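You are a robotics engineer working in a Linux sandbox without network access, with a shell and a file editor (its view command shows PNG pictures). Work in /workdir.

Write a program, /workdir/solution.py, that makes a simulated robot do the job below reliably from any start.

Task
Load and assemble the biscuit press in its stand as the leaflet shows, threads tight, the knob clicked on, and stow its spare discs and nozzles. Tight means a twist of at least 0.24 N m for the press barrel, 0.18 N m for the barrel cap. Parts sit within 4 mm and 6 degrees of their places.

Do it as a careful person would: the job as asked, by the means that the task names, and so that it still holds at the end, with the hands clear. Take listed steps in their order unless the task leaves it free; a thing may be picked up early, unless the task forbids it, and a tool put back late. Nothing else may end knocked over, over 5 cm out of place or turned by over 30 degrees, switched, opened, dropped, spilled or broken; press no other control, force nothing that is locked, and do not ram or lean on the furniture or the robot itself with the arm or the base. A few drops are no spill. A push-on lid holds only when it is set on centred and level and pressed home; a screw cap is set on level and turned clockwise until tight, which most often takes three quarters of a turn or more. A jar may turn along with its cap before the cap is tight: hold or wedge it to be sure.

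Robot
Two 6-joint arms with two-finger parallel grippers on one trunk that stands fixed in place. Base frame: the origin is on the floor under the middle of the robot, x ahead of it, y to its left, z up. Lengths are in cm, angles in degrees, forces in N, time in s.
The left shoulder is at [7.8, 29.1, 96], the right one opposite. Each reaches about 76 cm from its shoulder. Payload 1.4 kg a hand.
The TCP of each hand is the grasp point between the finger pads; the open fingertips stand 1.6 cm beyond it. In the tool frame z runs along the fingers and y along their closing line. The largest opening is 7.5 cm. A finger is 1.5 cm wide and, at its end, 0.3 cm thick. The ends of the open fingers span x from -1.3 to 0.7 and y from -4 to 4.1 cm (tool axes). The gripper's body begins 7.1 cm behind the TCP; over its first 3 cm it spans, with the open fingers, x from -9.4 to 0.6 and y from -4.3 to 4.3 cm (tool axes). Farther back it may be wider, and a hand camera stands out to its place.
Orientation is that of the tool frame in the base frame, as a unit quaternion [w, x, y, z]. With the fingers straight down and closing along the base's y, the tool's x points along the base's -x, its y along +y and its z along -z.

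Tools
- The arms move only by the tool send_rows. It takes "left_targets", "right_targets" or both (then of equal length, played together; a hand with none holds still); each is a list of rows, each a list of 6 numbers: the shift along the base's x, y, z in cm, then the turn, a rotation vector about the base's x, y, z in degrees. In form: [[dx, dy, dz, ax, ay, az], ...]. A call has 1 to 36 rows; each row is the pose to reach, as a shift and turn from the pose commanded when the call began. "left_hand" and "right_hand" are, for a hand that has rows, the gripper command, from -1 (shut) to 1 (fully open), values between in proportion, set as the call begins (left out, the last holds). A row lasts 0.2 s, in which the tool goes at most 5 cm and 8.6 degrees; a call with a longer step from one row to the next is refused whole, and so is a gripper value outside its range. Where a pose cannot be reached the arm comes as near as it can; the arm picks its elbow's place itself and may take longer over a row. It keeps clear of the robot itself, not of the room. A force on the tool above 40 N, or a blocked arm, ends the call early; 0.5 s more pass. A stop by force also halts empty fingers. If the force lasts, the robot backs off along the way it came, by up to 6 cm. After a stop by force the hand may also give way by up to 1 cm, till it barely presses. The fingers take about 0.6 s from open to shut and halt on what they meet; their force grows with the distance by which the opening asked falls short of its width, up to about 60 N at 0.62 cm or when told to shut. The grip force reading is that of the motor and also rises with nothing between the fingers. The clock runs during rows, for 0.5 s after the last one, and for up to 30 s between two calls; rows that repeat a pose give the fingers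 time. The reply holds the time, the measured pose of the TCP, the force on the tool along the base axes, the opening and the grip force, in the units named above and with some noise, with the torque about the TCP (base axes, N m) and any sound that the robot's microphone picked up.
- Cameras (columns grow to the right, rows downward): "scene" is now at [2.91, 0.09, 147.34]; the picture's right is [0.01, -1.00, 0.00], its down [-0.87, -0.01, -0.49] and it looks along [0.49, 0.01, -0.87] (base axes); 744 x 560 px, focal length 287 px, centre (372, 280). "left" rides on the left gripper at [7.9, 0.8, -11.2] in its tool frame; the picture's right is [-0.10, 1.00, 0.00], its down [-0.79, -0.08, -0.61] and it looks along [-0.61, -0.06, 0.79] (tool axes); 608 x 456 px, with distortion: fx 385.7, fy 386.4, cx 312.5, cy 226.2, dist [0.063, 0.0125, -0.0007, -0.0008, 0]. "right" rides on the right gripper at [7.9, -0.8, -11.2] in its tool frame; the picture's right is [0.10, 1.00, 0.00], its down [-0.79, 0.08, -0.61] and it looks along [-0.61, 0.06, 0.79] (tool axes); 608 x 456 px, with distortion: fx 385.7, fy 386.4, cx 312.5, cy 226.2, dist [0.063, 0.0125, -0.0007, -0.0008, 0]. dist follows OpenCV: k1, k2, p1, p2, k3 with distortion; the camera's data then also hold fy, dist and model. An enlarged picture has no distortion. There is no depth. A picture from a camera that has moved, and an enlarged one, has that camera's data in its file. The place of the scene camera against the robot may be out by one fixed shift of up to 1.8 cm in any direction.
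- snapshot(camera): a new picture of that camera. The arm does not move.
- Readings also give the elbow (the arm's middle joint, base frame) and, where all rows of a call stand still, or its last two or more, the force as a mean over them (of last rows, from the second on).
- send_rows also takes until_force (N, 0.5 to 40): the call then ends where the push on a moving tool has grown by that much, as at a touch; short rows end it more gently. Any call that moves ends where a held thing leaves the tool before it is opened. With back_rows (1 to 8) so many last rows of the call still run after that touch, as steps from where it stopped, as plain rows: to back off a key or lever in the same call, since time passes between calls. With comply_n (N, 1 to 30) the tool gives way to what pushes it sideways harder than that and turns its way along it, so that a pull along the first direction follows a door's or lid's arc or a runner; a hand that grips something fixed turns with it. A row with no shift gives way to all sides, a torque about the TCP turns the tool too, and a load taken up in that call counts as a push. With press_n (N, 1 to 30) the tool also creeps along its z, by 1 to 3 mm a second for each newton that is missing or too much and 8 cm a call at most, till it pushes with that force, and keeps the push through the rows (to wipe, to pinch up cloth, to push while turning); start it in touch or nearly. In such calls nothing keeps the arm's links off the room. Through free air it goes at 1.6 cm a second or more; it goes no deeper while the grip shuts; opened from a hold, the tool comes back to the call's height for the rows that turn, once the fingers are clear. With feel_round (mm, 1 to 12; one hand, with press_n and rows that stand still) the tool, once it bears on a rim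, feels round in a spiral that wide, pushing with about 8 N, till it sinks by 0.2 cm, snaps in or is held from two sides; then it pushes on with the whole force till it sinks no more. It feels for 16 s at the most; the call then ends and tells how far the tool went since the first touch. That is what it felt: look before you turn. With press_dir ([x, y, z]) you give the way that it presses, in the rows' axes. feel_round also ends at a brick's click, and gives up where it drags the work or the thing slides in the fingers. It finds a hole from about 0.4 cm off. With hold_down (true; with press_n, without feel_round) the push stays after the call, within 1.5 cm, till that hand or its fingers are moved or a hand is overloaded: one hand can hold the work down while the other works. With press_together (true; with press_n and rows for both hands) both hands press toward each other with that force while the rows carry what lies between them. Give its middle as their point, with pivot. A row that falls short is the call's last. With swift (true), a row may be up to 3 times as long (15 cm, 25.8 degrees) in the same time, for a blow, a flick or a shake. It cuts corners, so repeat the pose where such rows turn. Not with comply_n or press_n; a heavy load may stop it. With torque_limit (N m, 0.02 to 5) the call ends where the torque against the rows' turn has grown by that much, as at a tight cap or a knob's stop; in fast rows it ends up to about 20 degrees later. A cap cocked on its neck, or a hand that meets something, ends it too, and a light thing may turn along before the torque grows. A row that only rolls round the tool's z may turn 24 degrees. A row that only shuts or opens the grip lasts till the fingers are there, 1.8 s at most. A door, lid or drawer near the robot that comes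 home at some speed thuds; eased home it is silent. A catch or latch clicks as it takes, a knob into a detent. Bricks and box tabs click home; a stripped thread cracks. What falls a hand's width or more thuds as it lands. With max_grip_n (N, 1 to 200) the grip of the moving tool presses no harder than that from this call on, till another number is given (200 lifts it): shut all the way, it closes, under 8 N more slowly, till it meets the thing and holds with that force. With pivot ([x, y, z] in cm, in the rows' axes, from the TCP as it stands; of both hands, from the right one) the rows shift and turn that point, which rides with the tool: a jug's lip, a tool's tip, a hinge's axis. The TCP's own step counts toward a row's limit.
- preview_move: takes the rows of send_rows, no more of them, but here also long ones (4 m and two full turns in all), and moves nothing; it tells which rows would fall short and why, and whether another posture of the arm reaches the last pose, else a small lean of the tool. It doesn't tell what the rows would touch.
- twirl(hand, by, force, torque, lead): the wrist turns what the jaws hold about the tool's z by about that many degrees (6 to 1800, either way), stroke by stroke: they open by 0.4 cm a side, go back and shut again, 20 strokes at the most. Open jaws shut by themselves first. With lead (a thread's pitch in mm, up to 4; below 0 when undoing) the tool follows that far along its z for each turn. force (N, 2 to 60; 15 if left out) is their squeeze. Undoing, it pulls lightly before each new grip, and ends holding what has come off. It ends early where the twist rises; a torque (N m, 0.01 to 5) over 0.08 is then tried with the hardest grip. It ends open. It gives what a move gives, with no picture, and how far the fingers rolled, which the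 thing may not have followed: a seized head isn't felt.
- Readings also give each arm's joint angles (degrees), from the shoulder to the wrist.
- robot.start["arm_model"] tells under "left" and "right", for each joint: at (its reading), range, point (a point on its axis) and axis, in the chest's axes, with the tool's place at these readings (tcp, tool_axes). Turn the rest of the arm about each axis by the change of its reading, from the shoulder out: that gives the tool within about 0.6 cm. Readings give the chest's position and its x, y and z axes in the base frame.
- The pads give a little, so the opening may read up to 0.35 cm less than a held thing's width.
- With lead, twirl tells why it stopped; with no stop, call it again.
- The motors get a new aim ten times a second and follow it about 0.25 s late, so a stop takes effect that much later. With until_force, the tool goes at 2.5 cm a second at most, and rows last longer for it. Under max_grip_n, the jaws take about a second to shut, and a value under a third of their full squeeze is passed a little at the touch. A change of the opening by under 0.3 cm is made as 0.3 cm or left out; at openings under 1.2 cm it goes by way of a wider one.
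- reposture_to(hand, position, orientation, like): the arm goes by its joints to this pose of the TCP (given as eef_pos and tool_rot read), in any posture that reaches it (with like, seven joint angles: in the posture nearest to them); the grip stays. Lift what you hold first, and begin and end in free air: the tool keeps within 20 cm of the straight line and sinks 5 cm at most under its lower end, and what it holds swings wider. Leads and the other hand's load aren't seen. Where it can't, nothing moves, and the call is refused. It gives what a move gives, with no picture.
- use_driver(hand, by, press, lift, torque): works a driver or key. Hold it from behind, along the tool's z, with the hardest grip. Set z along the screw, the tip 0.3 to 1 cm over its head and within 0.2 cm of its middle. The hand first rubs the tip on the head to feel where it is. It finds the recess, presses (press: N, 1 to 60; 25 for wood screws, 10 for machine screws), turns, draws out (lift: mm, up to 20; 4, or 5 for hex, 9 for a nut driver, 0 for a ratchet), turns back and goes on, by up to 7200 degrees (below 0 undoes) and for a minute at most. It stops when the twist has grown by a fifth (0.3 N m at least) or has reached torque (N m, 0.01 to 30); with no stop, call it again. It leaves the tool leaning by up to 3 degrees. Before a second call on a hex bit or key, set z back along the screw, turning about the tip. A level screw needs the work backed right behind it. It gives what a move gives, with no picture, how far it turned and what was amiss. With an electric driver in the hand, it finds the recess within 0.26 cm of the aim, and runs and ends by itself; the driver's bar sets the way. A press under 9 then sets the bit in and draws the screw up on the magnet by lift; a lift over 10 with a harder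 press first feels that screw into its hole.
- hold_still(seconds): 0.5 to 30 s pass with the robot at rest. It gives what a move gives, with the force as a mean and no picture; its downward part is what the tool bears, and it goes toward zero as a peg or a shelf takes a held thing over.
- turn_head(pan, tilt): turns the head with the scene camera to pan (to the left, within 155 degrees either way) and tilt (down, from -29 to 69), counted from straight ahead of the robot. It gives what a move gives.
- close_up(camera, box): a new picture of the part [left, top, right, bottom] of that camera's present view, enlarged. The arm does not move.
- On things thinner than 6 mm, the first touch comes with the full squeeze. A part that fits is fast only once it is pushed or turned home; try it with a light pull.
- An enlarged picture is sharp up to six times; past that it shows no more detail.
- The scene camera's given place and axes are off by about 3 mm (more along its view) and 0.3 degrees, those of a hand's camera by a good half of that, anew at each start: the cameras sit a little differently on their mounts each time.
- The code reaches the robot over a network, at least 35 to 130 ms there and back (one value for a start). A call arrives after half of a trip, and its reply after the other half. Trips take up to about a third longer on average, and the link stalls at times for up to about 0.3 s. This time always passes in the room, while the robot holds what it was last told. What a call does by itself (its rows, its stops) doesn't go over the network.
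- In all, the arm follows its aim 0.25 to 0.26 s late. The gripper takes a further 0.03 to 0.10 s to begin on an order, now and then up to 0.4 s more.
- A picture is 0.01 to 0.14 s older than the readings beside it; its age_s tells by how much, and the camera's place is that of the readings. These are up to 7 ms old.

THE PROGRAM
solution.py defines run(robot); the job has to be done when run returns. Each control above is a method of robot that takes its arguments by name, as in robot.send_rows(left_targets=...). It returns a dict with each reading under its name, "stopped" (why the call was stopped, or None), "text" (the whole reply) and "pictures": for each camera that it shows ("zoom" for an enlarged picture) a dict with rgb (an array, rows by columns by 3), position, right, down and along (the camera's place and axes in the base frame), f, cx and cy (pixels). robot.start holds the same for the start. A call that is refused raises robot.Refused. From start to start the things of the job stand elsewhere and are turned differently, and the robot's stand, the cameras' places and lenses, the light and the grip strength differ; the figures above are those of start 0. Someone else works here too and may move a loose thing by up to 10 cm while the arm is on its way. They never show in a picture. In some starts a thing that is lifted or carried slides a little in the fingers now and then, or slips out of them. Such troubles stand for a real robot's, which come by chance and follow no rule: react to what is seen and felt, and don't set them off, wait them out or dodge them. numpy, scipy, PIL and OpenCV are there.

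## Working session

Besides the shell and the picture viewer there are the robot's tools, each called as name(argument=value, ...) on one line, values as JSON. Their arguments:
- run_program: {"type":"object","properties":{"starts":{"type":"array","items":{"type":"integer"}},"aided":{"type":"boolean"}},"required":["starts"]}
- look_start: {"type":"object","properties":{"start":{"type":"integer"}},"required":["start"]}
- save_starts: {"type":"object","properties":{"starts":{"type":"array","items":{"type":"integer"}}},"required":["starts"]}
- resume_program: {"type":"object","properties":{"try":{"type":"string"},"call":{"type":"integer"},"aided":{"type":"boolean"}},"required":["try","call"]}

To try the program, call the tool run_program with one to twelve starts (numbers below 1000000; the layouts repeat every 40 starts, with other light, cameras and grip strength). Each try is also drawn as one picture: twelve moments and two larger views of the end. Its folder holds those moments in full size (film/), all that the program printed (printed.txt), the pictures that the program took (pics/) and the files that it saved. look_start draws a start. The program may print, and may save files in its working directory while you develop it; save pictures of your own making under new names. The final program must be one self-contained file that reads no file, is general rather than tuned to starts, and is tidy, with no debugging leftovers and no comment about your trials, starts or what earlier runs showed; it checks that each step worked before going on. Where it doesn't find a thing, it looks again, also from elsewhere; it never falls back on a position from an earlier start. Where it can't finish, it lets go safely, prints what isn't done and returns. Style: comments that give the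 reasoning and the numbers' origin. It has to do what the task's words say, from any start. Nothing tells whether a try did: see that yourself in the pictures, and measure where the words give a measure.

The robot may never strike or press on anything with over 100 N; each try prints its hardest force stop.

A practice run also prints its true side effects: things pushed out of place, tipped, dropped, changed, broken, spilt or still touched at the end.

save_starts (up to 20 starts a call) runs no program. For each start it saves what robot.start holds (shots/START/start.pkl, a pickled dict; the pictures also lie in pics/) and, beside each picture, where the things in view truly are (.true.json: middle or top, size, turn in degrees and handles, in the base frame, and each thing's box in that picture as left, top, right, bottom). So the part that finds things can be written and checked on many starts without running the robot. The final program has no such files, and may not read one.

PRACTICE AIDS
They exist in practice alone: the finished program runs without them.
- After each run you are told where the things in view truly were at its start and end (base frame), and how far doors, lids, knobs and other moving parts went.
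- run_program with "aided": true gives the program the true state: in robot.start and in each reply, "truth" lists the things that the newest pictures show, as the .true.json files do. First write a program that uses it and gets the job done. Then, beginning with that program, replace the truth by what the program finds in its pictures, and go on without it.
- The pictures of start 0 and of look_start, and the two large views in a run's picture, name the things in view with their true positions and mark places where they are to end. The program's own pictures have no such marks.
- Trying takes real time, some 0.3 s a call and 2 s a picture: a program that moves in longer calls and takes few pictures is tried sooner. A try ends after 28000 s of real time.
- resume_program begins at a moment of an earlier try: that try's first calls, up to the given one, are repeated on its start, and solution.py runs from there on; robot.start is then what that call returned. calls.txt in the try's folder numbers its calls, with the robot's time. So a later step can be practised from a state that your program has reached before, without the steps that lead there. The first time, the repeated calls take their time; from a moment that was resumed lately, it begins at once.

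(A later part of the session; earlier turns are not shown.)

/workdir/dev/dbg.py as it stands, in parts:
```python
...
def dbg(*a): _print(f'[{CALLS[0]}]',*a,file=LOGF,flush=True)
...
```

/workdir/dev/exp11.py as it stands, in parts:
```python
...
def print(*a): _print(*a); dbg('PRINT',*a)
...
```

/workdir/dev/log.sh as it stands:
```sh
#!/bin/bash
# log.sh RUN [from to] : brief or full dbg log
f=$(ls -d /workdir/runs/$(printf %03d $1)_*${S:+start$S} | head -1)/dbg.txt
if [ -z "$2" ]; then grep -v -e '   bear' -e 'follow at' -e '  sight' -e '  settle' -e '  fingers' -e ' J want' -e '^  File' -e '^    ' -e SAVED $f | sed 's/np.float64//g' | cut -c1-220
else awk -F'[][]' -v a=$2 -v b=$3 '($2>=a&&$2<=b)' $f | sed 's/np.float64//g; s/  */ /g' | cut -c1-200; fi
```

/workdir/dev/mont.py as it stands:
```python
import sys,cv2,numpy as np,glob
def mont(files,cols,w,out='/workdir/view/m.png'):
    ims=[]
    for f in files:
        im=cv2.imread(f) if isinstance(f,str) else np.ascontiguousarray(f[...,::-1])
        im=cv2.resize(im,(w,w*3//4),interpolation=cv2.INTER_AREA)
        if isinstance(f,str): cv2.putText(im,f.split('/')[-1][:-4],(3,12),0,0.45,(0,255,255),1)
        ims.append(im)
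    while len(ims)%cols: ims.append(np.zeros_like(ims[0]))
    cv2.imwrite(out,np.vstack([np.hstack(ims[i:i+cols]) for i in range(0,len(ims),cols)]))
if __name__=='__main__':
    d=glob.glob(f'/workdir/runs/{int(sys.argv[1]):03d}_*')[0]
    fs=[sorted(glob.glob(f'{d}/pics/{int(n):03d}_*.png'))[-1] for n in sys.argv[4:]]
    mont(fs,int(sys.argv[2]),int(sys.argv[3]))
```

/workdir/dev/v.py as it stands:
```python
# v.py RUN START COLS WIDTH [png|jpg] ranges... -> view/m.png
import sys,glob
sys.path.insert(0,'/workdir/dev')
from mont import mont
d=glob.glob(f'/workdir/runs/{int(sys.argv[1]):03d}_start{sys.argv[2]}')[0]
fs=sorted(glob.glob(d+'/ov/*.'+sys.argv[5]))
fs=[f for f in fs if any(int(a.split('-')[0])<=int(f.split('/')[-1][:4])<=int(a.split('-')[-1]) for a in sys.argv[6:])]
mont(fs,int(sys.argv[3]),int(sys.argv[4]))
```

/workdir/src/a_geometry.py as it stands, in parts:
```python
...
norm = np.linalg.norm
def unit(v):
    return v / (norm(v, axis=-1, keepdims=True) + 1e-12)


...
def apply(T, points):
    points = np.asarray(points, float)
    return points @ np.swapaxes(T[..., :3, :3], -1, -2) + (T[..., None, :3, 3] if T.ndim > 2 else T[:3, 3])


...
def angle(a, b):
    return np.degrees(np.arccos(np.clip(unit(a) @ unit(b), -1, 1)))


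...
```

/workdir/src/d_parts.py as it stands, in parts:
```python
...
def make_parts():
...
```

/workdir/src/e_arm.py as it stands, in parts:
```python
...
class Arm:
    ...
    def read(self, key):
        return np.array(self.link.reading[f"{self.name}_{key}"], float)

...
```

View /workdir/view/m.png

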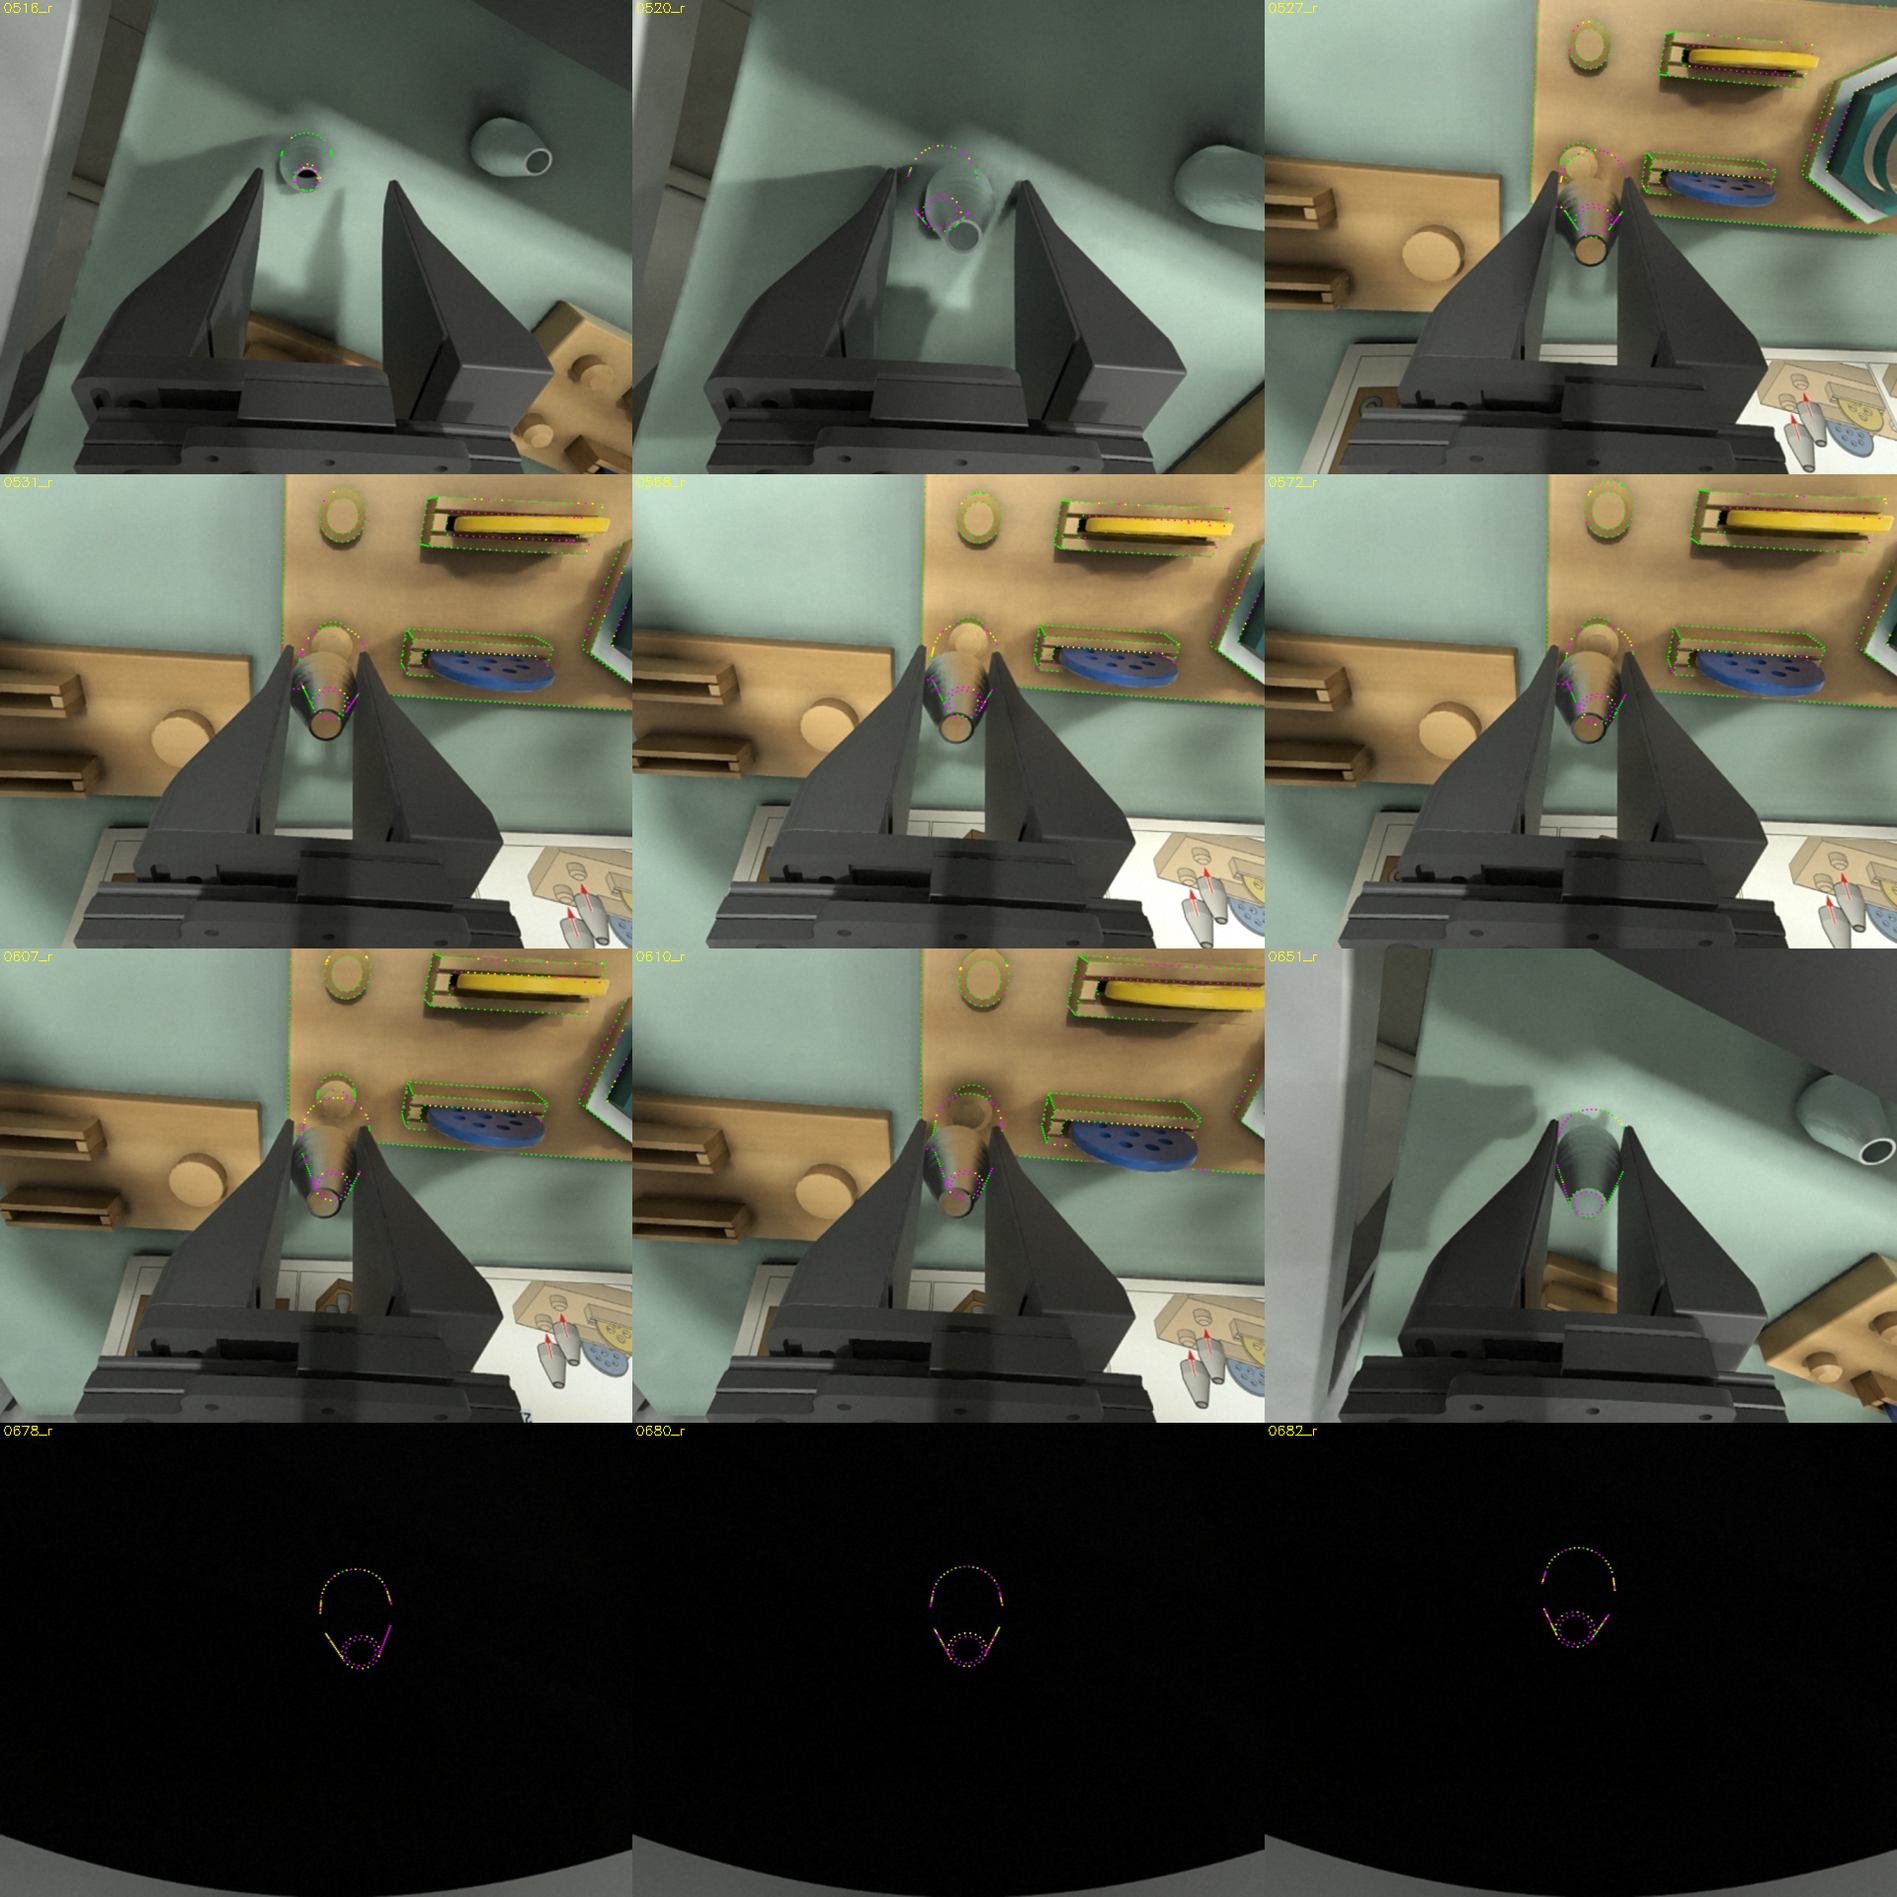

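```bash
cd /workdir && S=38 dev/log.sh 49 | grep -v -e '^\[[0-9]*\] stroke' -e find_missing | cut -c1-190 | tail -62
```

```text
[71] lower 0.020161130383627324 0.0s
[77] seated? red disc (array([0.04, 0.09, 0.11]), (0.5)) [0.32]
[77] DONE red disc t=151 n disc[53.4, -0.9, 75.8]y-169t0 n disc[47.4, -34.8, 76.4]y-98t93 n disc[43.0, -34.1, 76.4]y-98t93
[99] lower 0.7518331322803107 0.0s
[116] take ('right', (1.7), 'tilt', (23.0)) 3.8s
[133] ring look [ 0.   -0.01  0.04] sc 0.62 d ring[53.3, -1.0, 76.0]y41t0 barrel[53.2, -1.2, 83.1]y115t2 el cap[37.6, 26.3, 73.7]y137t0
[148] lower 0.7980353971252185 0.1s
[152] ring look [0.17 0.03 0.79] sc 0.61 d ring[53.5, -1.0, 76.7]y41t0 barrel[53.5, -1.0, 82.3]y115t0 el cap[37.6, 26.3, 73.7]y137t0
[154] lower 0.7163074299629812 0.0s
[158] seated? barrel (array([ 0.03,  0.23, -0.23]), (2.1)) 
[158] turning_range ('right', (30.000000000198483), 100.0) 0.0s
[310] TEXT send_rows stopped in row 10 (right hand): the torque grew by the amount asked; the commanded pose is now the measured one ["right joints allow a turn about the tool's z of: [130.0
[317] seated? barrel (array([ 0.18,  0.24, -0.23]), (1.8)) 
[317] DONE barrel t=688 barrel[51.1, -0.6, 81.0]y-18t0 el cap[37.6, 26.3, 73.7]y137t0
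[328] take ('right', (2.0), 'tilt', (23.0)) 0.5s
[348] lower -0.26514677754555294 0.0s
[351] seated? dough (array([0., 0., 0.]), (0.0)) 
[351] DONE dough t=752 h roll[50.9, -0.5, 78.5]y-75t0
[368] take ('left', (3.0), 'tilt', (38.0)) 0.4s
[391] lower -0.09972985086196218 0.1s
[395] seated? plunger (array([ 0.06, -0.17, -0.06]), (0.4)) 
[395] DONE plunger t=838 lunger[51.1, -0.7, 85.6]y17t0 r knob[59.3, 26.6, 74.4]y-168t0
[408] take ('left', (3.6), 'tilt', (30.0)) 0.3s
[432] lower 0.44048140667635494 0.1s
[436] seated? cap (array([-0.09,  0.09,  0.06]), (0.5)) 
[436] turning_range ('right', (30.000000000198483), 120.0) 0.0s
[516] TEXT send_rows stopped in row 26 (right hand): the torque grew by the amount asked; the commanded pose is now the measured one ["right joints allow a turn about the tool's z of: [50.0,
[535] seated? cap (array([-0.08, -0.09,  0.09]), (0.7)) 
[535] DONE cap t=1149 el cap[51.1, -0.6, 85.8]y21t0
[547] take ('left', (2.0), 'tilt', (30.0)) 0.3s
[582] lower 0.2988743328820789 0.2s
[583] TEXT send_rows None ["left joints allow a turn about the tool's z of: [130.0, -110.0]", 'heard: thud']
[586] seated? knob None 
[588] seated? knob None 
[590] seated? knob None 
[590] PRINT At the knob: the knob is not seen in its place.
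[597] look_round {'stand': [52, -6, 76], 'drying': [46, -30, 75], 'saucer': [39, 2, 74], 'knob': None, 'blue d': [43, -34, 77], 'yellow': [47, -34, 77], 'first ': [36, -16, 76], 'second': [5
[600] seated? knob None 
[602] seated? knob None 
[643] PRINT At the knob: no hand can take the knob where it lies.
[650] look_round {'stand': [52, -6, 76], 'drying': [46, -30, 75], 'saucer': [39, 2, 74], 'knob': None, 'blue d': [43, -34, 77], 'yellow': [47, -34, 77], 'first ': [36, -16, 76], 'second': [5
[653] seated? knob None 
[721] lower 0.49283298228988315 0.0s
[735] take ('left', (2.1), 'tilt', (38.0)) 6.4s
[754] lower 0.24441636054687876 0.1s
[755] TEXT send_rows None ["left joints allow a turn about the tool's z of: [100.0, -140.0]", 'heard: thud']
[758] seated? knob None 
[760] seated? knob None 
[762] seated? knob None 
[762] PRINT At the knob: the knob is not seen in its place.
[769] look_round {'stand': [52, -6, 76], 'drying': [46, -30, 75], 'saucer': [39, 2, 74], 'knob': None, 'blue d': [43, -34, 77], 'yellow': [47, -34, 77], 'first ': [36, -16, 76], 'second': [5
[772] seated? knob None 
[774] seated? knob None 
[821] PRINT At the knob: the knob is nowhere to be seen.
[828] look_round {'stand': [52, -6, 76], 'drying': [46, -30, 75], 'saucer': [39, 2, 74], 'knob': None, 'blue d': [43, -34, 77], 'yellow': [47, -34, 77], 'first ': [36, -16, 76], 'second': [5
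[831] seated? knob None 
[881] PRINT At the knob: the knob is nowhere to be seen.
[888] look_round {'stand': [52, -6, 76], 'drying': [46, -30, 75], 'saucer': [39, 2, 74], 'knob': None, 'blue d': [43, -34, 77], 'yellow': [47, -34, 77], 'first ': [36, -16, 76], 'second': [5
[891] seated? knob None 
[941] PRINT At the knob: the knob is nowhere to be seen.
[944] PRINT Not done: knob, blue disc, yellow disc, first nozzle, second nozzle.
[944] TIMES {'send_rows': [733.0, 2411.0], 'turn_head': [1.0, 1.0], 'snapshot': [184.0, 212.0], 'close_up': [24.0, 18.0], 'reposture_to': [2.0, 4.0]} cpu 208 wall 2857
```

```bash
cd /workdir && S=3 dev/log.sh 49 | grep -v -e '^\[[0-9]*\] stroke' -e find_missing | cut -c1-190 | sed -n '8,75p'
```

```text
[72] seated? red disc (array([ 0.01, -0.03,  0.24]), (0.3)) [0.34]
[72] DONE red disc t=147 n disc[34.9, -7.3, 75.8]y-136t0 n disc[39.1, -29.0, 76.4]y-86t93 n disc[34.7, -29.3, 76.4]y-86t93
[90] PRINT At the barrel: the left hand does not get where it should.
[101] look_round {'stand': [35, -1, 75], 'drying': [36, -25, 75], 'saucer': [22, 0, 74], 'cap': [43, 23, 74], 'barrel': [54, 25, 75], 'dough': [22, 0, 76], 'plunge': [20, 15, 78], 'knob': [2
[120] lower 0.38080328611020775 0.0s
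[140] lower 0.4207833145098192 0.0s
[154] take ('left', (0.0), 'tilt', (0.0)) 9.7s
[159] ring look [ 0.02 -0.03 -0.06] sc 0.42 d ring[34.9, -7.3, 76.0]y23t0 barrel[34.9, -7.3, 82.7]y-155t1 el cap[43.1, 21.8, 73.7]y58t0
[166] lower 1.0511228983113625 0.0s
[172] ring look [-0.04  0.07  0.36] sc 0.32 d ring[34.8, -7.2, 76.4]y23t0 barrel[34.9, -7.2, 82.0]y-155t0 el cap[43.1, 21.8, 73.7]y58t0
[175] lower 0.20066889150575662 0.0s
[178] seated? barrel None 
[180] seated? barrel (array([ 0.09,  0.03, -0.19]), (0.9)) 
[180] turning_range ('right', (0.00011459665254114654), 180.0) 0.1s
[241] TEXT send_rows stopped in row 5 (right hand): the torque grew by the amount asked; the commanded pose is now the measured one ["right joints allow a turn about the tool's z of: [210.0,
[248] seated? barrel (array([ 0.06, -0.09, -0.22]), (0.9)) 
[248] DONE barrel t=524 barrel[34.9, -7.3, 81.0]y-171t0 el cap[43.1, 21.8, 73.7]y58t0
[267] take ('left', (0.3), 'tilt', (8.0)) 0.4s
[284] PRINT At the dough: the barrel is not seen in its place.
[298] lower -0.11894812988423098 0.0s
[310] look_round {'stand': [35, -1, 75], 'drying': [36, -25, 75], 'saucer': [22, -1, 74], 'cap': [43, 23, 74], 'dough': [22, 0, 76], 'plunge': [20, 15, 78], 'knob': [22, -22, 75], 'blue d': 
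[313] seated? barrel None 
[315] seated? barrel (array([-0.01, -0.  ,  0.1 ]), (0.1)) 
[327] take ('right', (0.3), 'tilt', (8.0)) 0.5s
[337] TEXT send_rows stopped in row 7 (right hand): the held thing left the tool; the commanded pose is now the measured one ["right joints allow a turn about the tool's z of: [160.0, -80.0]
[338] PRINT At the dough: the right arm was stopped: stopped in row 7 (right hand): the held thing left the tool; the commanded pose is now the measured one.
[346] look_round {'stand': [35, -1, 75], 'drying': [36, -25, 75], 'saucer': [22, -1, 74], 'cap': [43, 23, 74], 'dough': None, 'plunge': [20, 15, 78], 'knob': [22, -22, 75], 'blue d': [34, -2
[349] seated? dough (array([0., 0., 0.]), (0.0)) 
[349] DONE dough t=713 h roll[35.1, -7.3, 78.5]y-161t0
[371] take ('left', (0.7), 'tilt', (15.0)) 0.6s
[404] lower 0.007884196398009635 0.1s
[407] seated? plunger (array([-0.11, -0.04, -0.32]), (1.1)) 
[407] DONE plunger t=816 lunger[34.8, -7.2, 85.6]y-148t0 r knob[22.0, -22.5, 74.4]y-5t0
[423] take ('left', (0.7), 'tilt', (8.0)) 0.3s
[455] lower 0.27943060803214337 0.1s
[458] seated? cap (array([ 0.09, -0.01, -0.03]), (0.6)) 
[458] turning_range ('right', (0.00011459665254114654), 180.0) 0.1s
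[526] seated? cap (array([ 0.05, -0.04,  0.01]), (0.5)) 
[526] DONE cap t=1092 el cap[34.8, -7.3, 85.8]y180t0
[548] take ('left', (1.2), 'tilt', (23.0)) 0.5s
[571] lower -0.15001678465013413 0.1s
[575] seated? knob (array([ 0.13, -0.02, -0.17]), (2.4)) 
[608] lower 0.27456514627473894 0.0s
[619] lower 0.09503119276672578 0.0s
[623] TEXT send_rows None ["right joints allow a turn about the tool's z of: [10.0, -130.0]", 'heard: snap']
[624] push_knob True 0.2s
[630] DONE knob t=1282 r knob[34.9, -7.3, 90.5]y129t0
[652] PRINT At the blue disc: the fingers did not close on the blue disc.
[664] look_round {'stand': [35, -1, 75], 'drying': [36, -25, 75], 'saucer': [22, -1, 74], 'blue d': [35, -29, 77], 'yellow': [39, -28, 77], 'first ': [28, -32, 75], 'second': [47, -34, 75]} 
[683] PRINT At the blue disc: the fingers did not close on the blue disc.
[695] look_round {'stand': [35, -1, 75], 'drying': [37, -25, 75], 'saucer': [22, -1, 74], 'blue d': [35, -29, 77], 'yellow': [39, -28, 76], 'first ': [28, -32, 75], 'second': [47, -34, 75]} 
[718] take ('left', (4.5), 'tilt', (30.0)) 0.6s
[738] lower -0.020532097290029583 0.1s
[741] seated? blue disc (array([-0.  ,  0.12,  0.11]), (7.5)) 
[743] seated? blue disc (array([ 0.09, -0.04,  0.  ]), (5.2)) 
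[743] DONE blue disc t=1479 n disc[34.8, -7.2, 75.8]y-138t0 n disc[39.5, -28.7, 76.4]y-84t85 n disc[33.6, 1.1, 77.4]y-102t85
[754] take ('right', (0.2), 'tilt', (0.0)) 0.3s
[768] lower -0.034037716856957445 0.1s
[771] seated? yellow disc (array([ 0.03, -0.13,  0.07]), (0.9)) 
[771] DONE yellow disc t=1529 n disc[34.8, -7.2, 75.8]y-138t0 n disc[38.3, 0.5, 77.4]y-97t89 n disc[33.6, 1.1, 77.4]y-102t85
[782] take ('right', (1.0), 'tilt', (8.0)) 0.5s
[798] lower -0.02483460387347236 0.0s
[801] seated? first nozzle (array([0.1 , 0.03, 0.16]), (1.7)) 
[801] DONE first nozzle t=1582 nozzle[34.3, 7.1, 77.1]y127t0 nozzle[47.2, -34.6, 74.9]y90t0
[809] take ('right', (0.4), 'tilt', (0.0)) 1.0s
[825] lower -0.04435041033279674 0.1s
[828] seated? second nozzle (array([-0.03,  0.1 ,  0.12]), (2.0)) 
[828] DONE second nozzle t=1633 nozzle[34.3, 7.1, 77.1]y127t0 nozzle[38.9, 6.5, 77.1]y103t0
```

```bash
cd /workdir && S=38 dev/log.sh 49 536 586; S=38 dev/log.sh 49 735 755; python3 dev/v.py 49 38 3 600 jpg 540-586 | tail -2
```

```text
[536] fingers 5.6 -> 5.61 0.1
[539] sight knob True sc 0.53 col 0.94 seen 23 cam [-0.01 -0.03 -0.02 0.06 -0.04 -0. ] body [ 0.12 0.45 0. -0.06 0.04 -0. ]
[541] sight knob True sc 0.55 col 0.92 seen 25 cam [-0.03 0.01 0.13 0.06 -0.48 -0.01] body [-0.06 -0.04 -0.01 -0.05 0.38 0.39]
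[542] settle 1 calls, miss [ 0.08 -0.08 0.11] [ 0.09 -0.03 -0.28]
[544] sight knob True sc 0.30 col 0.70 seen 25 cam [-0.07 0.03 0.02 0.07 -0.45 -0. ] body [ 0. -0.13 -0.02 -0.06 0.42 -0.37]
[545] settle 1 calls, miss [ 0.04 -0.02 -0.07] [0.46 0.58 0.08]
[546] fingers 0 -> 3.44 20.7
[547] take ('left', (2.0), 'tilt', (30.0)) 0.3s
[549] sight stand True sc 0.73 col 0.92 seen 197 cam [-0.07 0.02 -0.17 0.03 0.19 -0.01] body [ 0.03 -0. 0. 0. 0. -0.09]
[549] sight plunger False sc 0.00 col 0.60 seen 2 cam [0. 0. 0. 0. 0. 0.] body [0. 0. 0. 0. 0. 0.]
[549] sight_load knob True sc 0.30 col 0.71 seen 21 cam [ 0. -0. 0. -0. -0. 0.] body [-0.09 0.04 -0.06 1.79 2.02 -0.49]
[551] settle 1 calls, miss [-0.05 0.09 -0.06] [-0.21 -0.16 -0.08]
[552] sight stand True sc 0.82 col 0.96 seen 55 cam [-0.05 0.09 -0. -0.1 0.1 0.1 ] body [ 0.02 -0.04 0. 0. -0. -0.16]
[552] sight plunger True sc 0.60 col 0.76 seen 10 cam [ 0.01 -0.03 0.01 0. 0.02 0. ] body [-0. 0.01 -0. 0.19 -0.25 -0. ]
[552] sight_load knob False sc 0.22 col 0.79 seen 22 cam [-0. 0. 0. -0. -0. 0.] body [-0.12 -0.03 -0.68 0.76 1.96 0.18]
[552] settle 0 calls, miss [-0.05 -0.03 -0.13] [-0.06 -0.27 -0.34]
[553] follow at [51.63 0.15 91.57] miss [-0.11 -0.06 -0.15 -0.01 0.08 -0.13] F [-4. 1.9 -1.6]
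[554] follow at [51.69 0.06 91.74] miss [-0.15 0.02 -0.49 0.07 0.48 -0.13] F [-0.1 -0.1 -0.4]
[555] follow at [51.49 0.07 91.27] miss [ 0.02 0.01 -0.14 0. -0.07 0.03] F [-1.6 0.1 -1.1]
[556] follow at [51.53 0.05 91.29] miss [-0.02 0.03 -0.31 0.08 0.05 0.02] F [-0.9 0.1 -0.8]
[557] follow at [51.53 0.04 90.94] miss [-0.02 0.03 -0.21 0.08 0.05 0.02] F [ 0. 0. -0.2]
[558] follow at [51.66 0.08 90.84] miss [-0.14 -0.01 -0.22 0.19 0.22 -0.08] F [ 0.2 -1.1 -0.2]
[559] follow at [51.71 -0.08 90.72] miss [-0.18 0.14 -0.47 0.36 0.46 0.04] F [-0.1 0.8 1.5]
[560] follow at [51.73 -0.05 90.68] miss [-0.19 0.11 -0.35 0.28 0.48 -0.02] F [-2.9 1.2 -0.1]
[561] follow at [51.73 -0.05 90.63] miss [-0.19 0.11 -0.6 0.28 0.48 -0.02] F [ 1.4 -1.5 1.4]
[562] follow at [51.98 -0.21 90.4 ] miss [-0.41 0.26 -0.65 0.61 0.98 -0.02] F [-2.2 1.5 -0.1]
[563] follow at [51.73 -0.05 90.37] miss [-0.17 0.1 -0.47 0.29 0.5 -0.02] F [-1.5 0.1 1.1]
[564] follow at [51.8 -0.1 90.36] miss [-0.25 0.15 -0.63 0.38 0.64 -0.02] F [-0.4 -0.2 1.8]
[565] follow at [51.7 -0.03 90.7 ] miss [-0.2 0.13 0.01 0.33 0.5 -0. ] F [-0.5 -0.3 0.2]
[566] follow at [51.77 -0.07 90.47] miss [-0.27 0.18 -0.17 0.46 0.7 -0. ] F [0.3 0.2 0.7]
[567] follow at [51.7 -0.03 90.44] miss [-0.21 0.13 -0.4 0.39 0.6 -0. ] F [ 0.2 -0.2 0.7]
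[568] follow at [51.84 -0.13 90.3 ] miss [-0.34 0.22 -0.5 0.57 0.87 -0. ] F [ 1.8 -1.4 2.8]
[569] follow at [51.86 -0.02 90.23] miss [-0.35 0.12 -0.41 0.5 0.76 -0.1 ] F [-2.3 0.9 0.5]
[570] follow at [51.91 -0.03 90.41] miss [-0.41 0.12 -0.79 1.04 1.15 0.15] F [-1.3 0.9 0.6]
[571] follow at [52.32 -0.38 90.13] miss [-0.75 0.45 -0.68 1.18 2. -0.07] F [-0.9 0.8 4.2]
[572] follow at [51.98 -0.03 90.68] miss [-0.48 0.13 -0.82 0.67 1.04 -0.28] F [ 1.3 -1.2 2. ]
[573] follow at [52.04 -0.18 90.44] miss [-0.5 0.25 -0.49 0.89 1.25 0.07] F [-1.4 1. 1.8]
[574] follow at [51.64 -0.09 90.75] miss [-0.08 0.04 -0.02 0.1 0.17 -0.11] F [-1.1 1.1 1.4]
[575] follow at [51.77 -0.06 90.66] miss [-0.22 0.01 -0.25 0.23 0.44 -0.13] F [-0.6 0. 0.3]
[576] follow at [51.79 -0.15 90.39] miss [-0.23 0.11 -0.36 0.27 0.63 -0.07] F [-0.8 0.6 1.2]
[577] follow at [51.79 -0.15 90.39] miss [-0.23 0.1 -0.41 0.25 0.6 -0.08] F [ 0. -1. 1.3]
[578] follow at [51.91 -0.27 90.16] miss [-0.33 0.2 -0.42 0.54 0.89 -0.02] F [-0.1 0.3 2.2]
[579] follow at [51.8 -0.14 90.68] miss [-0.24 0.08 -0.82 0.51 0.79 -0.08] F [-0.6 1.6 0. ]
[580] follow at [51.77 -0.17 90.64] miss [-0.22 0.1 -0.61 0.48 0.42 0.02] F [0.4 0. 1.1]
[581] follow at [51.8 -0.18 90.43] miss [-0.24 0.13 -0.7 0.28 0.55 -0.04] F [-0.7 -0.2 0.5]
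[582] follow at [52.11 -0.39 90.25] miss [-0.51 0.31 -0.97 0.81 1.35 -0.05] F [-2.7 1.7 2.1]
[582] lower 0.2988743328820789 0.2s
[583] TEXT send_rows None ["left joints allow a turn about the tool's z of: [130.0, -110.0]", 'heard: thud']
[583] fingers 4.4 -> 4.45 0.1
[586] sight stand True sc 0.71 col 0.91 seen 183 cam [-0.02 0.04 -0.2 0.17 0.01 -0.08] body [ 0.01 -0.01 0. 0. 0. 0.13]
[586] sight knob False sc 0.18 col 0.88 seen 24 cam [ 0.03 -0.01 0.06 0.04 0.03 0. ] body [-0.23 0.04 -0.67 0.42 -0.35 -0.01]
[586] seated? knob None 
[735] take ('left', (2.1), 'tilt', (38.0)) 6.4s
[737] sight stand True sc 0.75 col 0.89 seen 27 cam [-0.12 0.11 -0.04 0.07 0.3 -0.17] body [ 0.07 -0.04 0. 0. -0. 0.16]
[737] sight plunger True sc 0.63 col 0.79 seen 10 cam [ 0.02 0.03 0.06 0.04 0.01 -0.02] body [-0.01 -0. -0. 0. -0.14 -0. ]
[737] sight_load knob True sc 0.22 col 0.72 seen 21 cam [-0. 0. 0. -0. -0. -0.] body [ 0.08 -0.1 -0.12 1.59 0.73 -0.11]
[739] settle 2 calls, miss [ 0.02 -0.03 0.2 ] [-0.11 -0.31 -0.24]
[740] sight stand True sc 0.81 col 0.93 seen 27 cam [-0.06 0.03 -0.02 -0.08 0.13 -0.08] body [ 0.09 -0. 0. 0. 0. 0.07]
[740] sight plunger True sc 0.72 col 0.82 seen 10 cam [ 0.01 -0. 0.03 0.03 -0.01 -0.01] body [-0. 0. -0. -0.11 0.03 -0. ]
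[740] sight_load knob True sc 0.24 col 0.72 seen 21 cam [-0. 0. 0. -0. 0. -0.] body [ 0.02 -0.02 -0.03 0.71 0.02 -0.23]
[741] settle 1 calls, miss [0.07 0.01 0.16] [-0.77 -0.26 0.05]
[742] follow at [51.12 -0.03 91.42] miss [ 0.03 0.03 -0.26 0.1 -0.07 0.08] F [ 2.5 -1.9 1. ]
[743] follow at [51.12 -0.21 90.76] miss [ 0.03 0.22 0.1 -0.08 -0.21 0.22] F [ 2.9 -1.4 1.6]
[744] follow at [51.38 -0.29 90.45] miss [-0.19 0.24 -0.05 0.73 0.61 0.22] F [ 0.5 1. -0.1]
[745] follow at [51.3 -0.16 90.25] miss [-0.11 0.12 -0.26 0.35 0.33 0.11] F [ 1.7 -1.9 2.1]
[746] follow at [51.39 -0.24 90.76] miss [-0.18 0.23 -0.9 0.47 1.03 0.02] F [ 0.7 -0.4 0.9]
[747] follow at [51.58 -0.2 90.47] miss [-0.35 0.15 -0.41 0.46 1.03 -0.08] F [-0.9 0.3 1.7]
[748] follow at [51.25 -0.02 90.74] miss [-0.11 0.02 0.01 0.37 0.34 0.05] F [-0.4 -0.2 -0.7]
[749] follow at [51.47 -0.14 90.49] miss [-0.31 0.16 -0.11 0.5 0.96 -0.02] F [-2. 1.3 -0.4]
[750] follow at [51.3 -0.15 90.44] miss [-0.16 0.16 -0.43 0.45 0.44 0.15] F [ 3. -1.5 1.4]
[751] follow at [51.5 -0.2 90.12] miss [-0.34 0.2 -0.36 0.63 1.06 0.02] F [-3.1 1. 0.6]
[752] follow at [51.38 -0.3 90.63] miss [-0.23 0.32 -0.76 0.65 1.23 0.29] F [-1.5 0.3 0.1]
[753] follow at [51.46 -0.3 90.43] miss [-0.29 0.29 -0.56 0.6 0.99 0.13] F [-1.5 0.9 1.1]
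[754] follow at [51.66 -0.37 90.19] miss [-0.47 0.34 -0.79 0.95 1.29 0.15] F [-2.4 0.7 2.4]
[754] lower 0.24441636054687876 0.1s
[755] TEXT send_rows None ["left joints allow a turn about the tool's z of: [100.0, -140.0]", 'heard: thud']
[755] fingers 4.4 -> 4.43 0.1
```

View /workdir/view/m.png

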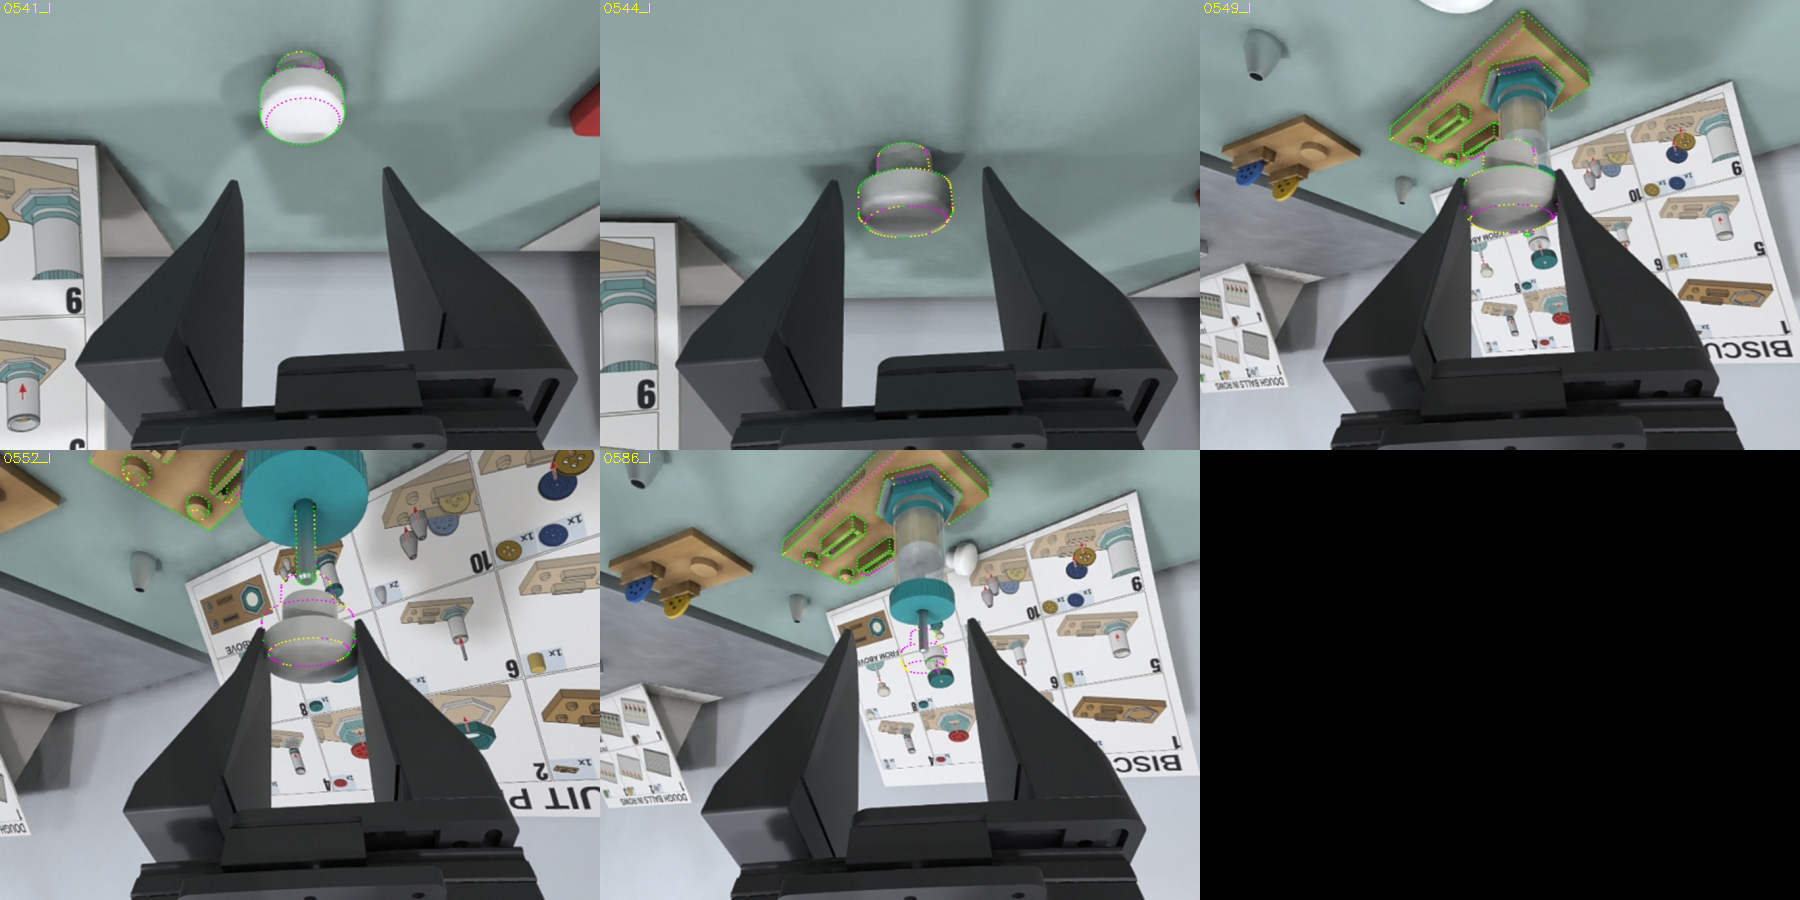

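```bash
cd /workdir && cat dev/hb.py | head -40; cat dev/lib.py | head -60; python3 - <<'EOF'
import pickle,glob
f=sorted(glob.glob('/workdir/runs/049_start38/ov/0552_*.pkl'))
d=pickle.load(open(f[-1],'rb')); print(f); print(d['truth'])
EOF
```

```text
# hb.py RUN... : believed vs true position of the barrel relative to the stand, for every barrel fit
import sys,glob,pickle,numpy as np
np.set_printoptions(precision=2,suppress=True)
name=sys.argv[1]; tn={'barrel':'press barrel','cap':'barrel cap','knob':'plunger knob','plunger':'plunger','dough':'chilled dough roll'}[name]; h={'barrel':5,'cap':.75,'knob':1.45,'plunger':4.6,'dough':2.43}[name]
for a in sys.argv[2:]:
  for d in sorted(glob.glob(f'/workdir/runs/{a}*')):
    print(d[-12:])
    for f in sorted(glob.glob(d+'/ov/*.pkl')):
        p=pickle.load(open(f,'rb'))
        if p['name']!=name or not p['truth']: continue
        t={x['name']:x for x in p['truth']}
        if tn not in t: continue
        if 'press stand' in t: off=p['stand'][:3,3]+(0,0,1.9)-np.array(t['press stand']['centre'])
        T=p['result'][1]; mid=T[:3,3]+h*T[:3,2]; S=p['start'][1]; mid0=S[:3,3]+h*S[:3,2]
        c=np.array(t[tn]['centre'])
        try: print(' ',f[-10:-4],'held' if p['held'] else '    ',f"{p['score']:.2f}",'true',c,'tilt',t[tn]['tilt'],'| before',mid0-off-c,'after',mid-off-c,f'tilt {np.degrees(np.arccos(T[2,2])):.1f}')
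        except NameError: pass
import glob,pickle,sys,time,json
for _f in sorted(glob.glob('/workdir/src/[a-z]_*.py')): exec(compile(open(_f).read(),_f,'exec'))
sys.path.insert(0,'/workdir/dev')
from mont import mont
np.set_printoptions(precision=2,suppress=True,linewidth=200)
exec(open('/workdir/dev/draw.py').read())
class Fake:
    def __init__(s,n): s.start=pickle.load(open(f'/workdir/shots/{n}/start.pkl','rb'))
def load_log(n): return pickle.load(open(glob.glob(f'/workdir/runs/{n:03d}_*')[0]+'/log.pkl','rb'))
def load_fit(path):
    d=pickle.load(open(path,'rb')); run=path.split('/ov/')[0]; n=int(path.split('/')[-1][:4])
    fs=[f'{run}/ov/{n:04d}.png']
    shot=dict(d['shot'],rgb=cv2.imread(fs[0])[...,::-1].copy()); pic=Picture(shot,d['hue']); pic.pose=d['start'][0]
    def body(nm,T,held):
        b=Body(finger_solids(d['opening']),T) if nm=='hand' else make_parts()[nm]; b.pose=T; b.held=held; return b
    C=np.linalg.inv(d['prior'])
    return d,Fit(pic,body(d['name'],d['start'][1],d['held']),C[6:,6:],[body(*o) for o in d['others']],C[:6,:6])
def layout(n):
    T={}
    for c in ('scene','left','right'):
        for t in json.load(open(f'/workdir/shots/{n}/pics/000_{c}.true.json'))['things']:
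            T[(t['name'],tuple(t['centre']))]=t
    return list(T.values())
def stand_of(n):
    t=[t for t in layout(n) if t['name']=='press stand']
    return upright((*t[0]['centre'][:2],73),t[0]['yaw']) if t else None
def from_state(path,n=0):
    j=Job(Fake(n)); st=pickle.load(open(path,'rb')); j.room.__dict__.update(st['room']); j.hues=st['hues']
    for k,d in st['parts'].items(): j.parts[k].__dict__.update(d); j.parts[k].carrier=j.parts.get(d['carrier'])
    for a,d in zip(j.arms,st['arms']): a.__dict__.update(d); a.load=j.parts[d['load']] if d['load'] else None
    return j
['/workdir/runs/049_start38/ov/0552_0.pkl', '/workdir/runs/049_start38/ov/0552_1.pkl', '/workdir/runs/049_start38/ov/0552_2.pkl']
[{'name': 'press stand', 'centre': [52.2, -6.3, 74.9], 'size': [21.0, 9.5, 3.8], 'yaw': -79.0, 'tilt': 0, 'foot_top_z': [73.0, 76.8]}, {'name': 'six-sided end ring', 'centre': [51.1, -0.6, 76.0], 'size': [5.6, 6.5, 1.6], 'yaw': -82.0, 'tilt': 0, 'foot_top_z': [75.2, 76.8]}, {'name': 'pattern disc', 'centre': [51.2, -0.6, 75.8], 'size': [4.4, 4.4, 0.4], 'yaw': 71.0, 'tilt': 0, 'foot_top_z': [75.6, 76.0]}, {'name': 'pattern disc', 'centre': [47.4, -34.8, 76.4], 'size': [4.4, 4.4, 0.4], 'yaw': -98.0, 'tilt': 93, 'foot_top_z': [74.2, 78.6]}, {'name': 'pattern disc', 'centre': [43.0, -34.1, 76.4], 'size': [4.4, 4.4, 0.4], 'yaw': -98.0, 'tilt': 93, 'foot_top_z': [74.2, 78.6]}, {'name': 'chilled dough roll', 'centre': [51.0, -0.8, 78.5], 'size': [3.5, 3.5, 5.0], 'yaw': -76.0, 'tilt': 0, 'foot_top_z': [76.0, 81.0]}, {'name': 'plunger', 'centre': [51.1, -0.7, 85.6], 'size': [3.8, 3.8, 9.2], 'yaw': 19.0, 'tilt': 0, 'foot_top_z': [81.0, 90.2]}, {'name': 'piping nozzle', 'centre': [59.4, -26.6, 74.9], 'size': [2.5, 2.4, 3.8], 'yaw': 31.0, 'tilt': 0, 'foot_top_z': [73.0, 76.8]},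 {'name': 'piping nozzle', 'centre': [35.9, -17.1, 74.9], 'size': [2.5, 2.4, 3.8], 'yaw': -16.0, 'tilt': 0, 'foot_top_z': [73.0, 76.8]}, {'name': 'press barrel', 'centre': [51.1, -0.6, 81.0], 'size': [4.5, 4.5, 10.0], 'yaw': -20.0, 'tilt': 0, 'foot_top_z': [76.0, 86.0]}, {'name': 'barrel cap', 'centre': [51.1, -0.6, 85.8], 'size': [5.4, 5.4, 1.5], 'yaw': 21.0, 'tilt': 0, 'foot_top_z': [85.0, 86.5]}, {'name': 'plunger knob', 'centre': [51.3, -0.7, 92.6], 'size': [3.6, 3.6, 2.9], 'yaw': 153.0, 'tilt': 4, 'foot_top_z': [91.0, 94.2]}, {'name': 'saucer', 'centre': [39.1, 1.4, 73.6], 'size': [8.4, 8.2, 1.1], 'yaw': 90.0, 'tilt': 0, 'foot_top_z': [73.0, 74.1]}, {'name': 'leaflet', 'centre': [74.2, -5.2, 86.3], 'size': [42.0, 19.3, 26.5], 'yaw': -90.0, 'tilt': 0, 'foot_top_z': [73.0, 99.5]}, {'name': 'drying block', 'centre': [45.8, -31.0, 74.4], 'size': [14.0, 8.0, 2.8], 'yaw': -98.0, 'tilt': 0, 'foot_top_z': [73.0, 75.8]}]
```

```bash
cd /workdir && cat > dev/ins.py <<'EOF'
# ins.py PART RUNGLOB... : believed vs true offset of a held part from its receiver at the last look before lowering
exec(open('/workdir/dev/lib.py').read())
import re,os
name=sys.argv[1]
TN={'barrel':'press barrel','cap':'barrel cap','knob':'plunger knob','plunger':'plunger','dough':'chilled dough roll','ring':'six-sided end ring','first nozzle':'piping nozzle','second nozzle':'piping nozzle','red disc':'pattern disc'}
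REC={'knob':'plunger','cap':'plunger','plunger':'barrel','dough':'barrel','barrel':'ring','red disc':'ring'}
P=make_parts()
for a in sys.argv[2:]:
  for d in sorted(glob.glob(f'/workdir/runs/{a}*')):
    if not os.path.exists(d+'/dbg.txt'): continue
    lows=[(int(m[1]),float(m[2])) for m in re.finditer(r'\[(\d+)\] lower (-?[\d.]+)',open(d+'/dbg.txt').read())]
    fs=sorted(glob.glob(d+'/ov/*.pkl')); rows={}
    for f in fs:
        p=pickle.load(open(f,'rb')); c=int(f.split('/')[-1][:4])
        if p['name']!=name or not p['held'] or not p['truth']: continue
        mid=apply(p['result'][1],Z*P[name].height/2)
        st=[t for t in p['truth'] if t['name']=='press stand']
        ts=[t for t in p['truth'] if t['name']==TN[name]]
        if not ts: continue
        t=min(ts,key=lambda t:norm(np.array(t['centre'])-mid))
        if name in REC:
            r=[t for t in p['truth'] if t['name']==TN[REC[name]]]; o=[o for o in p['others'] if o[0]==REC[name]]
            if not r or not o: continue
            b=apply(o[0][1],Z*P[REC[name]].height/2); tr=np.array(r[0]['centre'])
        else:
            if not st: continue
            b=apply(p['stand'],Z*1.9); tr=np.array(st[0]['centre'])
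        if norm((mid-b)[:2])>(1.5 if name in REC else 12): continue
        nxt=[l for l in lows if l[0]>c]
        if not nxt: continue
        al=np.array(p['shot']['along']); h=unit(al*(1,1,0)); e=(mid-b)-(np.array(t['centre'])-tr)
        rows[nxt[0]]=f"{d[-11:]} {c:4d} sc {p['score']:.2f} camtilt {angle(al,-Z):3.0f} err along {e@h:5.2f} across {e@np.cross(Z,h):5.2f} z {e[2]:5.2f} tilt true {t['tilt']} bel {angle(p['result'][1][:3,2],Z):.1f} | lower {nxt[0][0]-c} calls left {nxt[0][1]:.2f}"
    for r in rows.values(): print(r)
EOF
python3 dev/ins.py knob 04; python3 dev/ins.py cap 04
```

```text
/040_start1  671 sc 0.26 camtilt  58 err along 10.80 across  2.85 z -2.39 tilt true 2 bel 2.5 | lower 16 calls left 0.02
/042_start5  544 sc 0.43 camtilt  32 err along -0.12 across  0.06 z  0.00 tilt true 3 bel 0.7 | lower 10 calls left 0.05
046_start12  542 sc 0.21 camtilt  69 err along  0.22 across  0.02 z  0.07 tilt true 4 bel 0.1 | lower 7 calls left -0.15
/046_start4  395 sc 0.38 camtilt  33 err along -0.12 across  0.02 z  0.12 tilt true 2 bel 1.0 | lower 7 calls left -0.00
049_start19  409 sc 0.22 camtilt   7 err along  0.10 across  0.05 z -0.05 tilt true 1 bel 0.8 | lower 9 calls left -0.09
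/049_start2  430 sc 0.35 camtilt  21 err along -0.04 across  0.12 z -0.08 tilt true 1 bel 1.0 | lower 11 calls left 0.05
/049_start3  555 sc 0.38 camtilt  11 err along -0.14 across -0.00 z  0.01 tilt true 6 bel 0.8 | lower 16 calls left -0.15
049_start38  552 sc 0.22 camtilt  70 err along -0.14 across -0.07 z -0.02 tilt true 4 bel 0.3 | lower 30 calls left 0.30
049_start38  740 sc 0.24 camtilt  76 err along  0.02 across -0.07 z -0.06 tilt true 5 bel 0.8 | lower 14 calls left 0.24
/049_start4  416 sc 0.38 camtilt  34 err along -0.12 across  0.06 z  0.09 tilt true 2 bel 1.0 | lower 8 calls left -0.03
/049_start8  386 sc 0.20 camtilt  60 err along  0.02 across  0.01 z -0.10 tilt true 2 bel 0.3 | lower 8 calls left -0.08
/042_start5  349 sc 0.62 camtilt  40 err along  0.02 across -0.01 z  0.02 tilt true 1 bel 0.5 | lower 20 calls left 0.34
046_start12  377 sc 0.48 camtilt  75 err along -0.03 across  0.03 z  0.08 tilt true 0 bel 0.5 | lower 16 calls left 0.33
/046_start4  299 sc 0.65 camtilt  30 err along -0.06 across  0.09 z -0.03 tilt true 1 bel 0.4 | lower 12 calls left 0.04
049_start19  287 sc 0.60 camtilt  28 err along  0.00 across  0.05 z  0.05 tilt true 1 bel 0.3 | lower 16 calls left 2.79
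049_start19  310 sc 0.59 camtilt  28 err along -0.05 across -0.01 z -0.00 tilt true 1 bel 0.1 | lower 15 calls left -0.02
/049_start2  307 sc 0.41 camtilt  74 err along -0.08 across  0.00 z  0.07 tilt true 1 bel 0.5 | lower 19 calls left 0.34
/049_start3  433 sc 0.64 camtilt  31 err along -0.05 across -0.03 z  0.03 tilt true 0 bel 0.6 | lower 22 calls left 0.28
049_start38  416 sc 0.62 camtilt  67 err along -0.18 across  0.00 z  0.14 tilt true 0 bel 0.1 | lower 16 calls left 0.44
/049_start4  312 sc 0.65 camtilt  30 err along -0.01 across  0.08 z  0.01 tilt true 0 bel 0.2 | lower 17 calls left 0.00
/049_start8  281 sc 0.59 camtilt  66 err along -0.08 across  0.11 z -0.05 tilt true 1 bel 0.6 | lower 17 calls left 0.21
```

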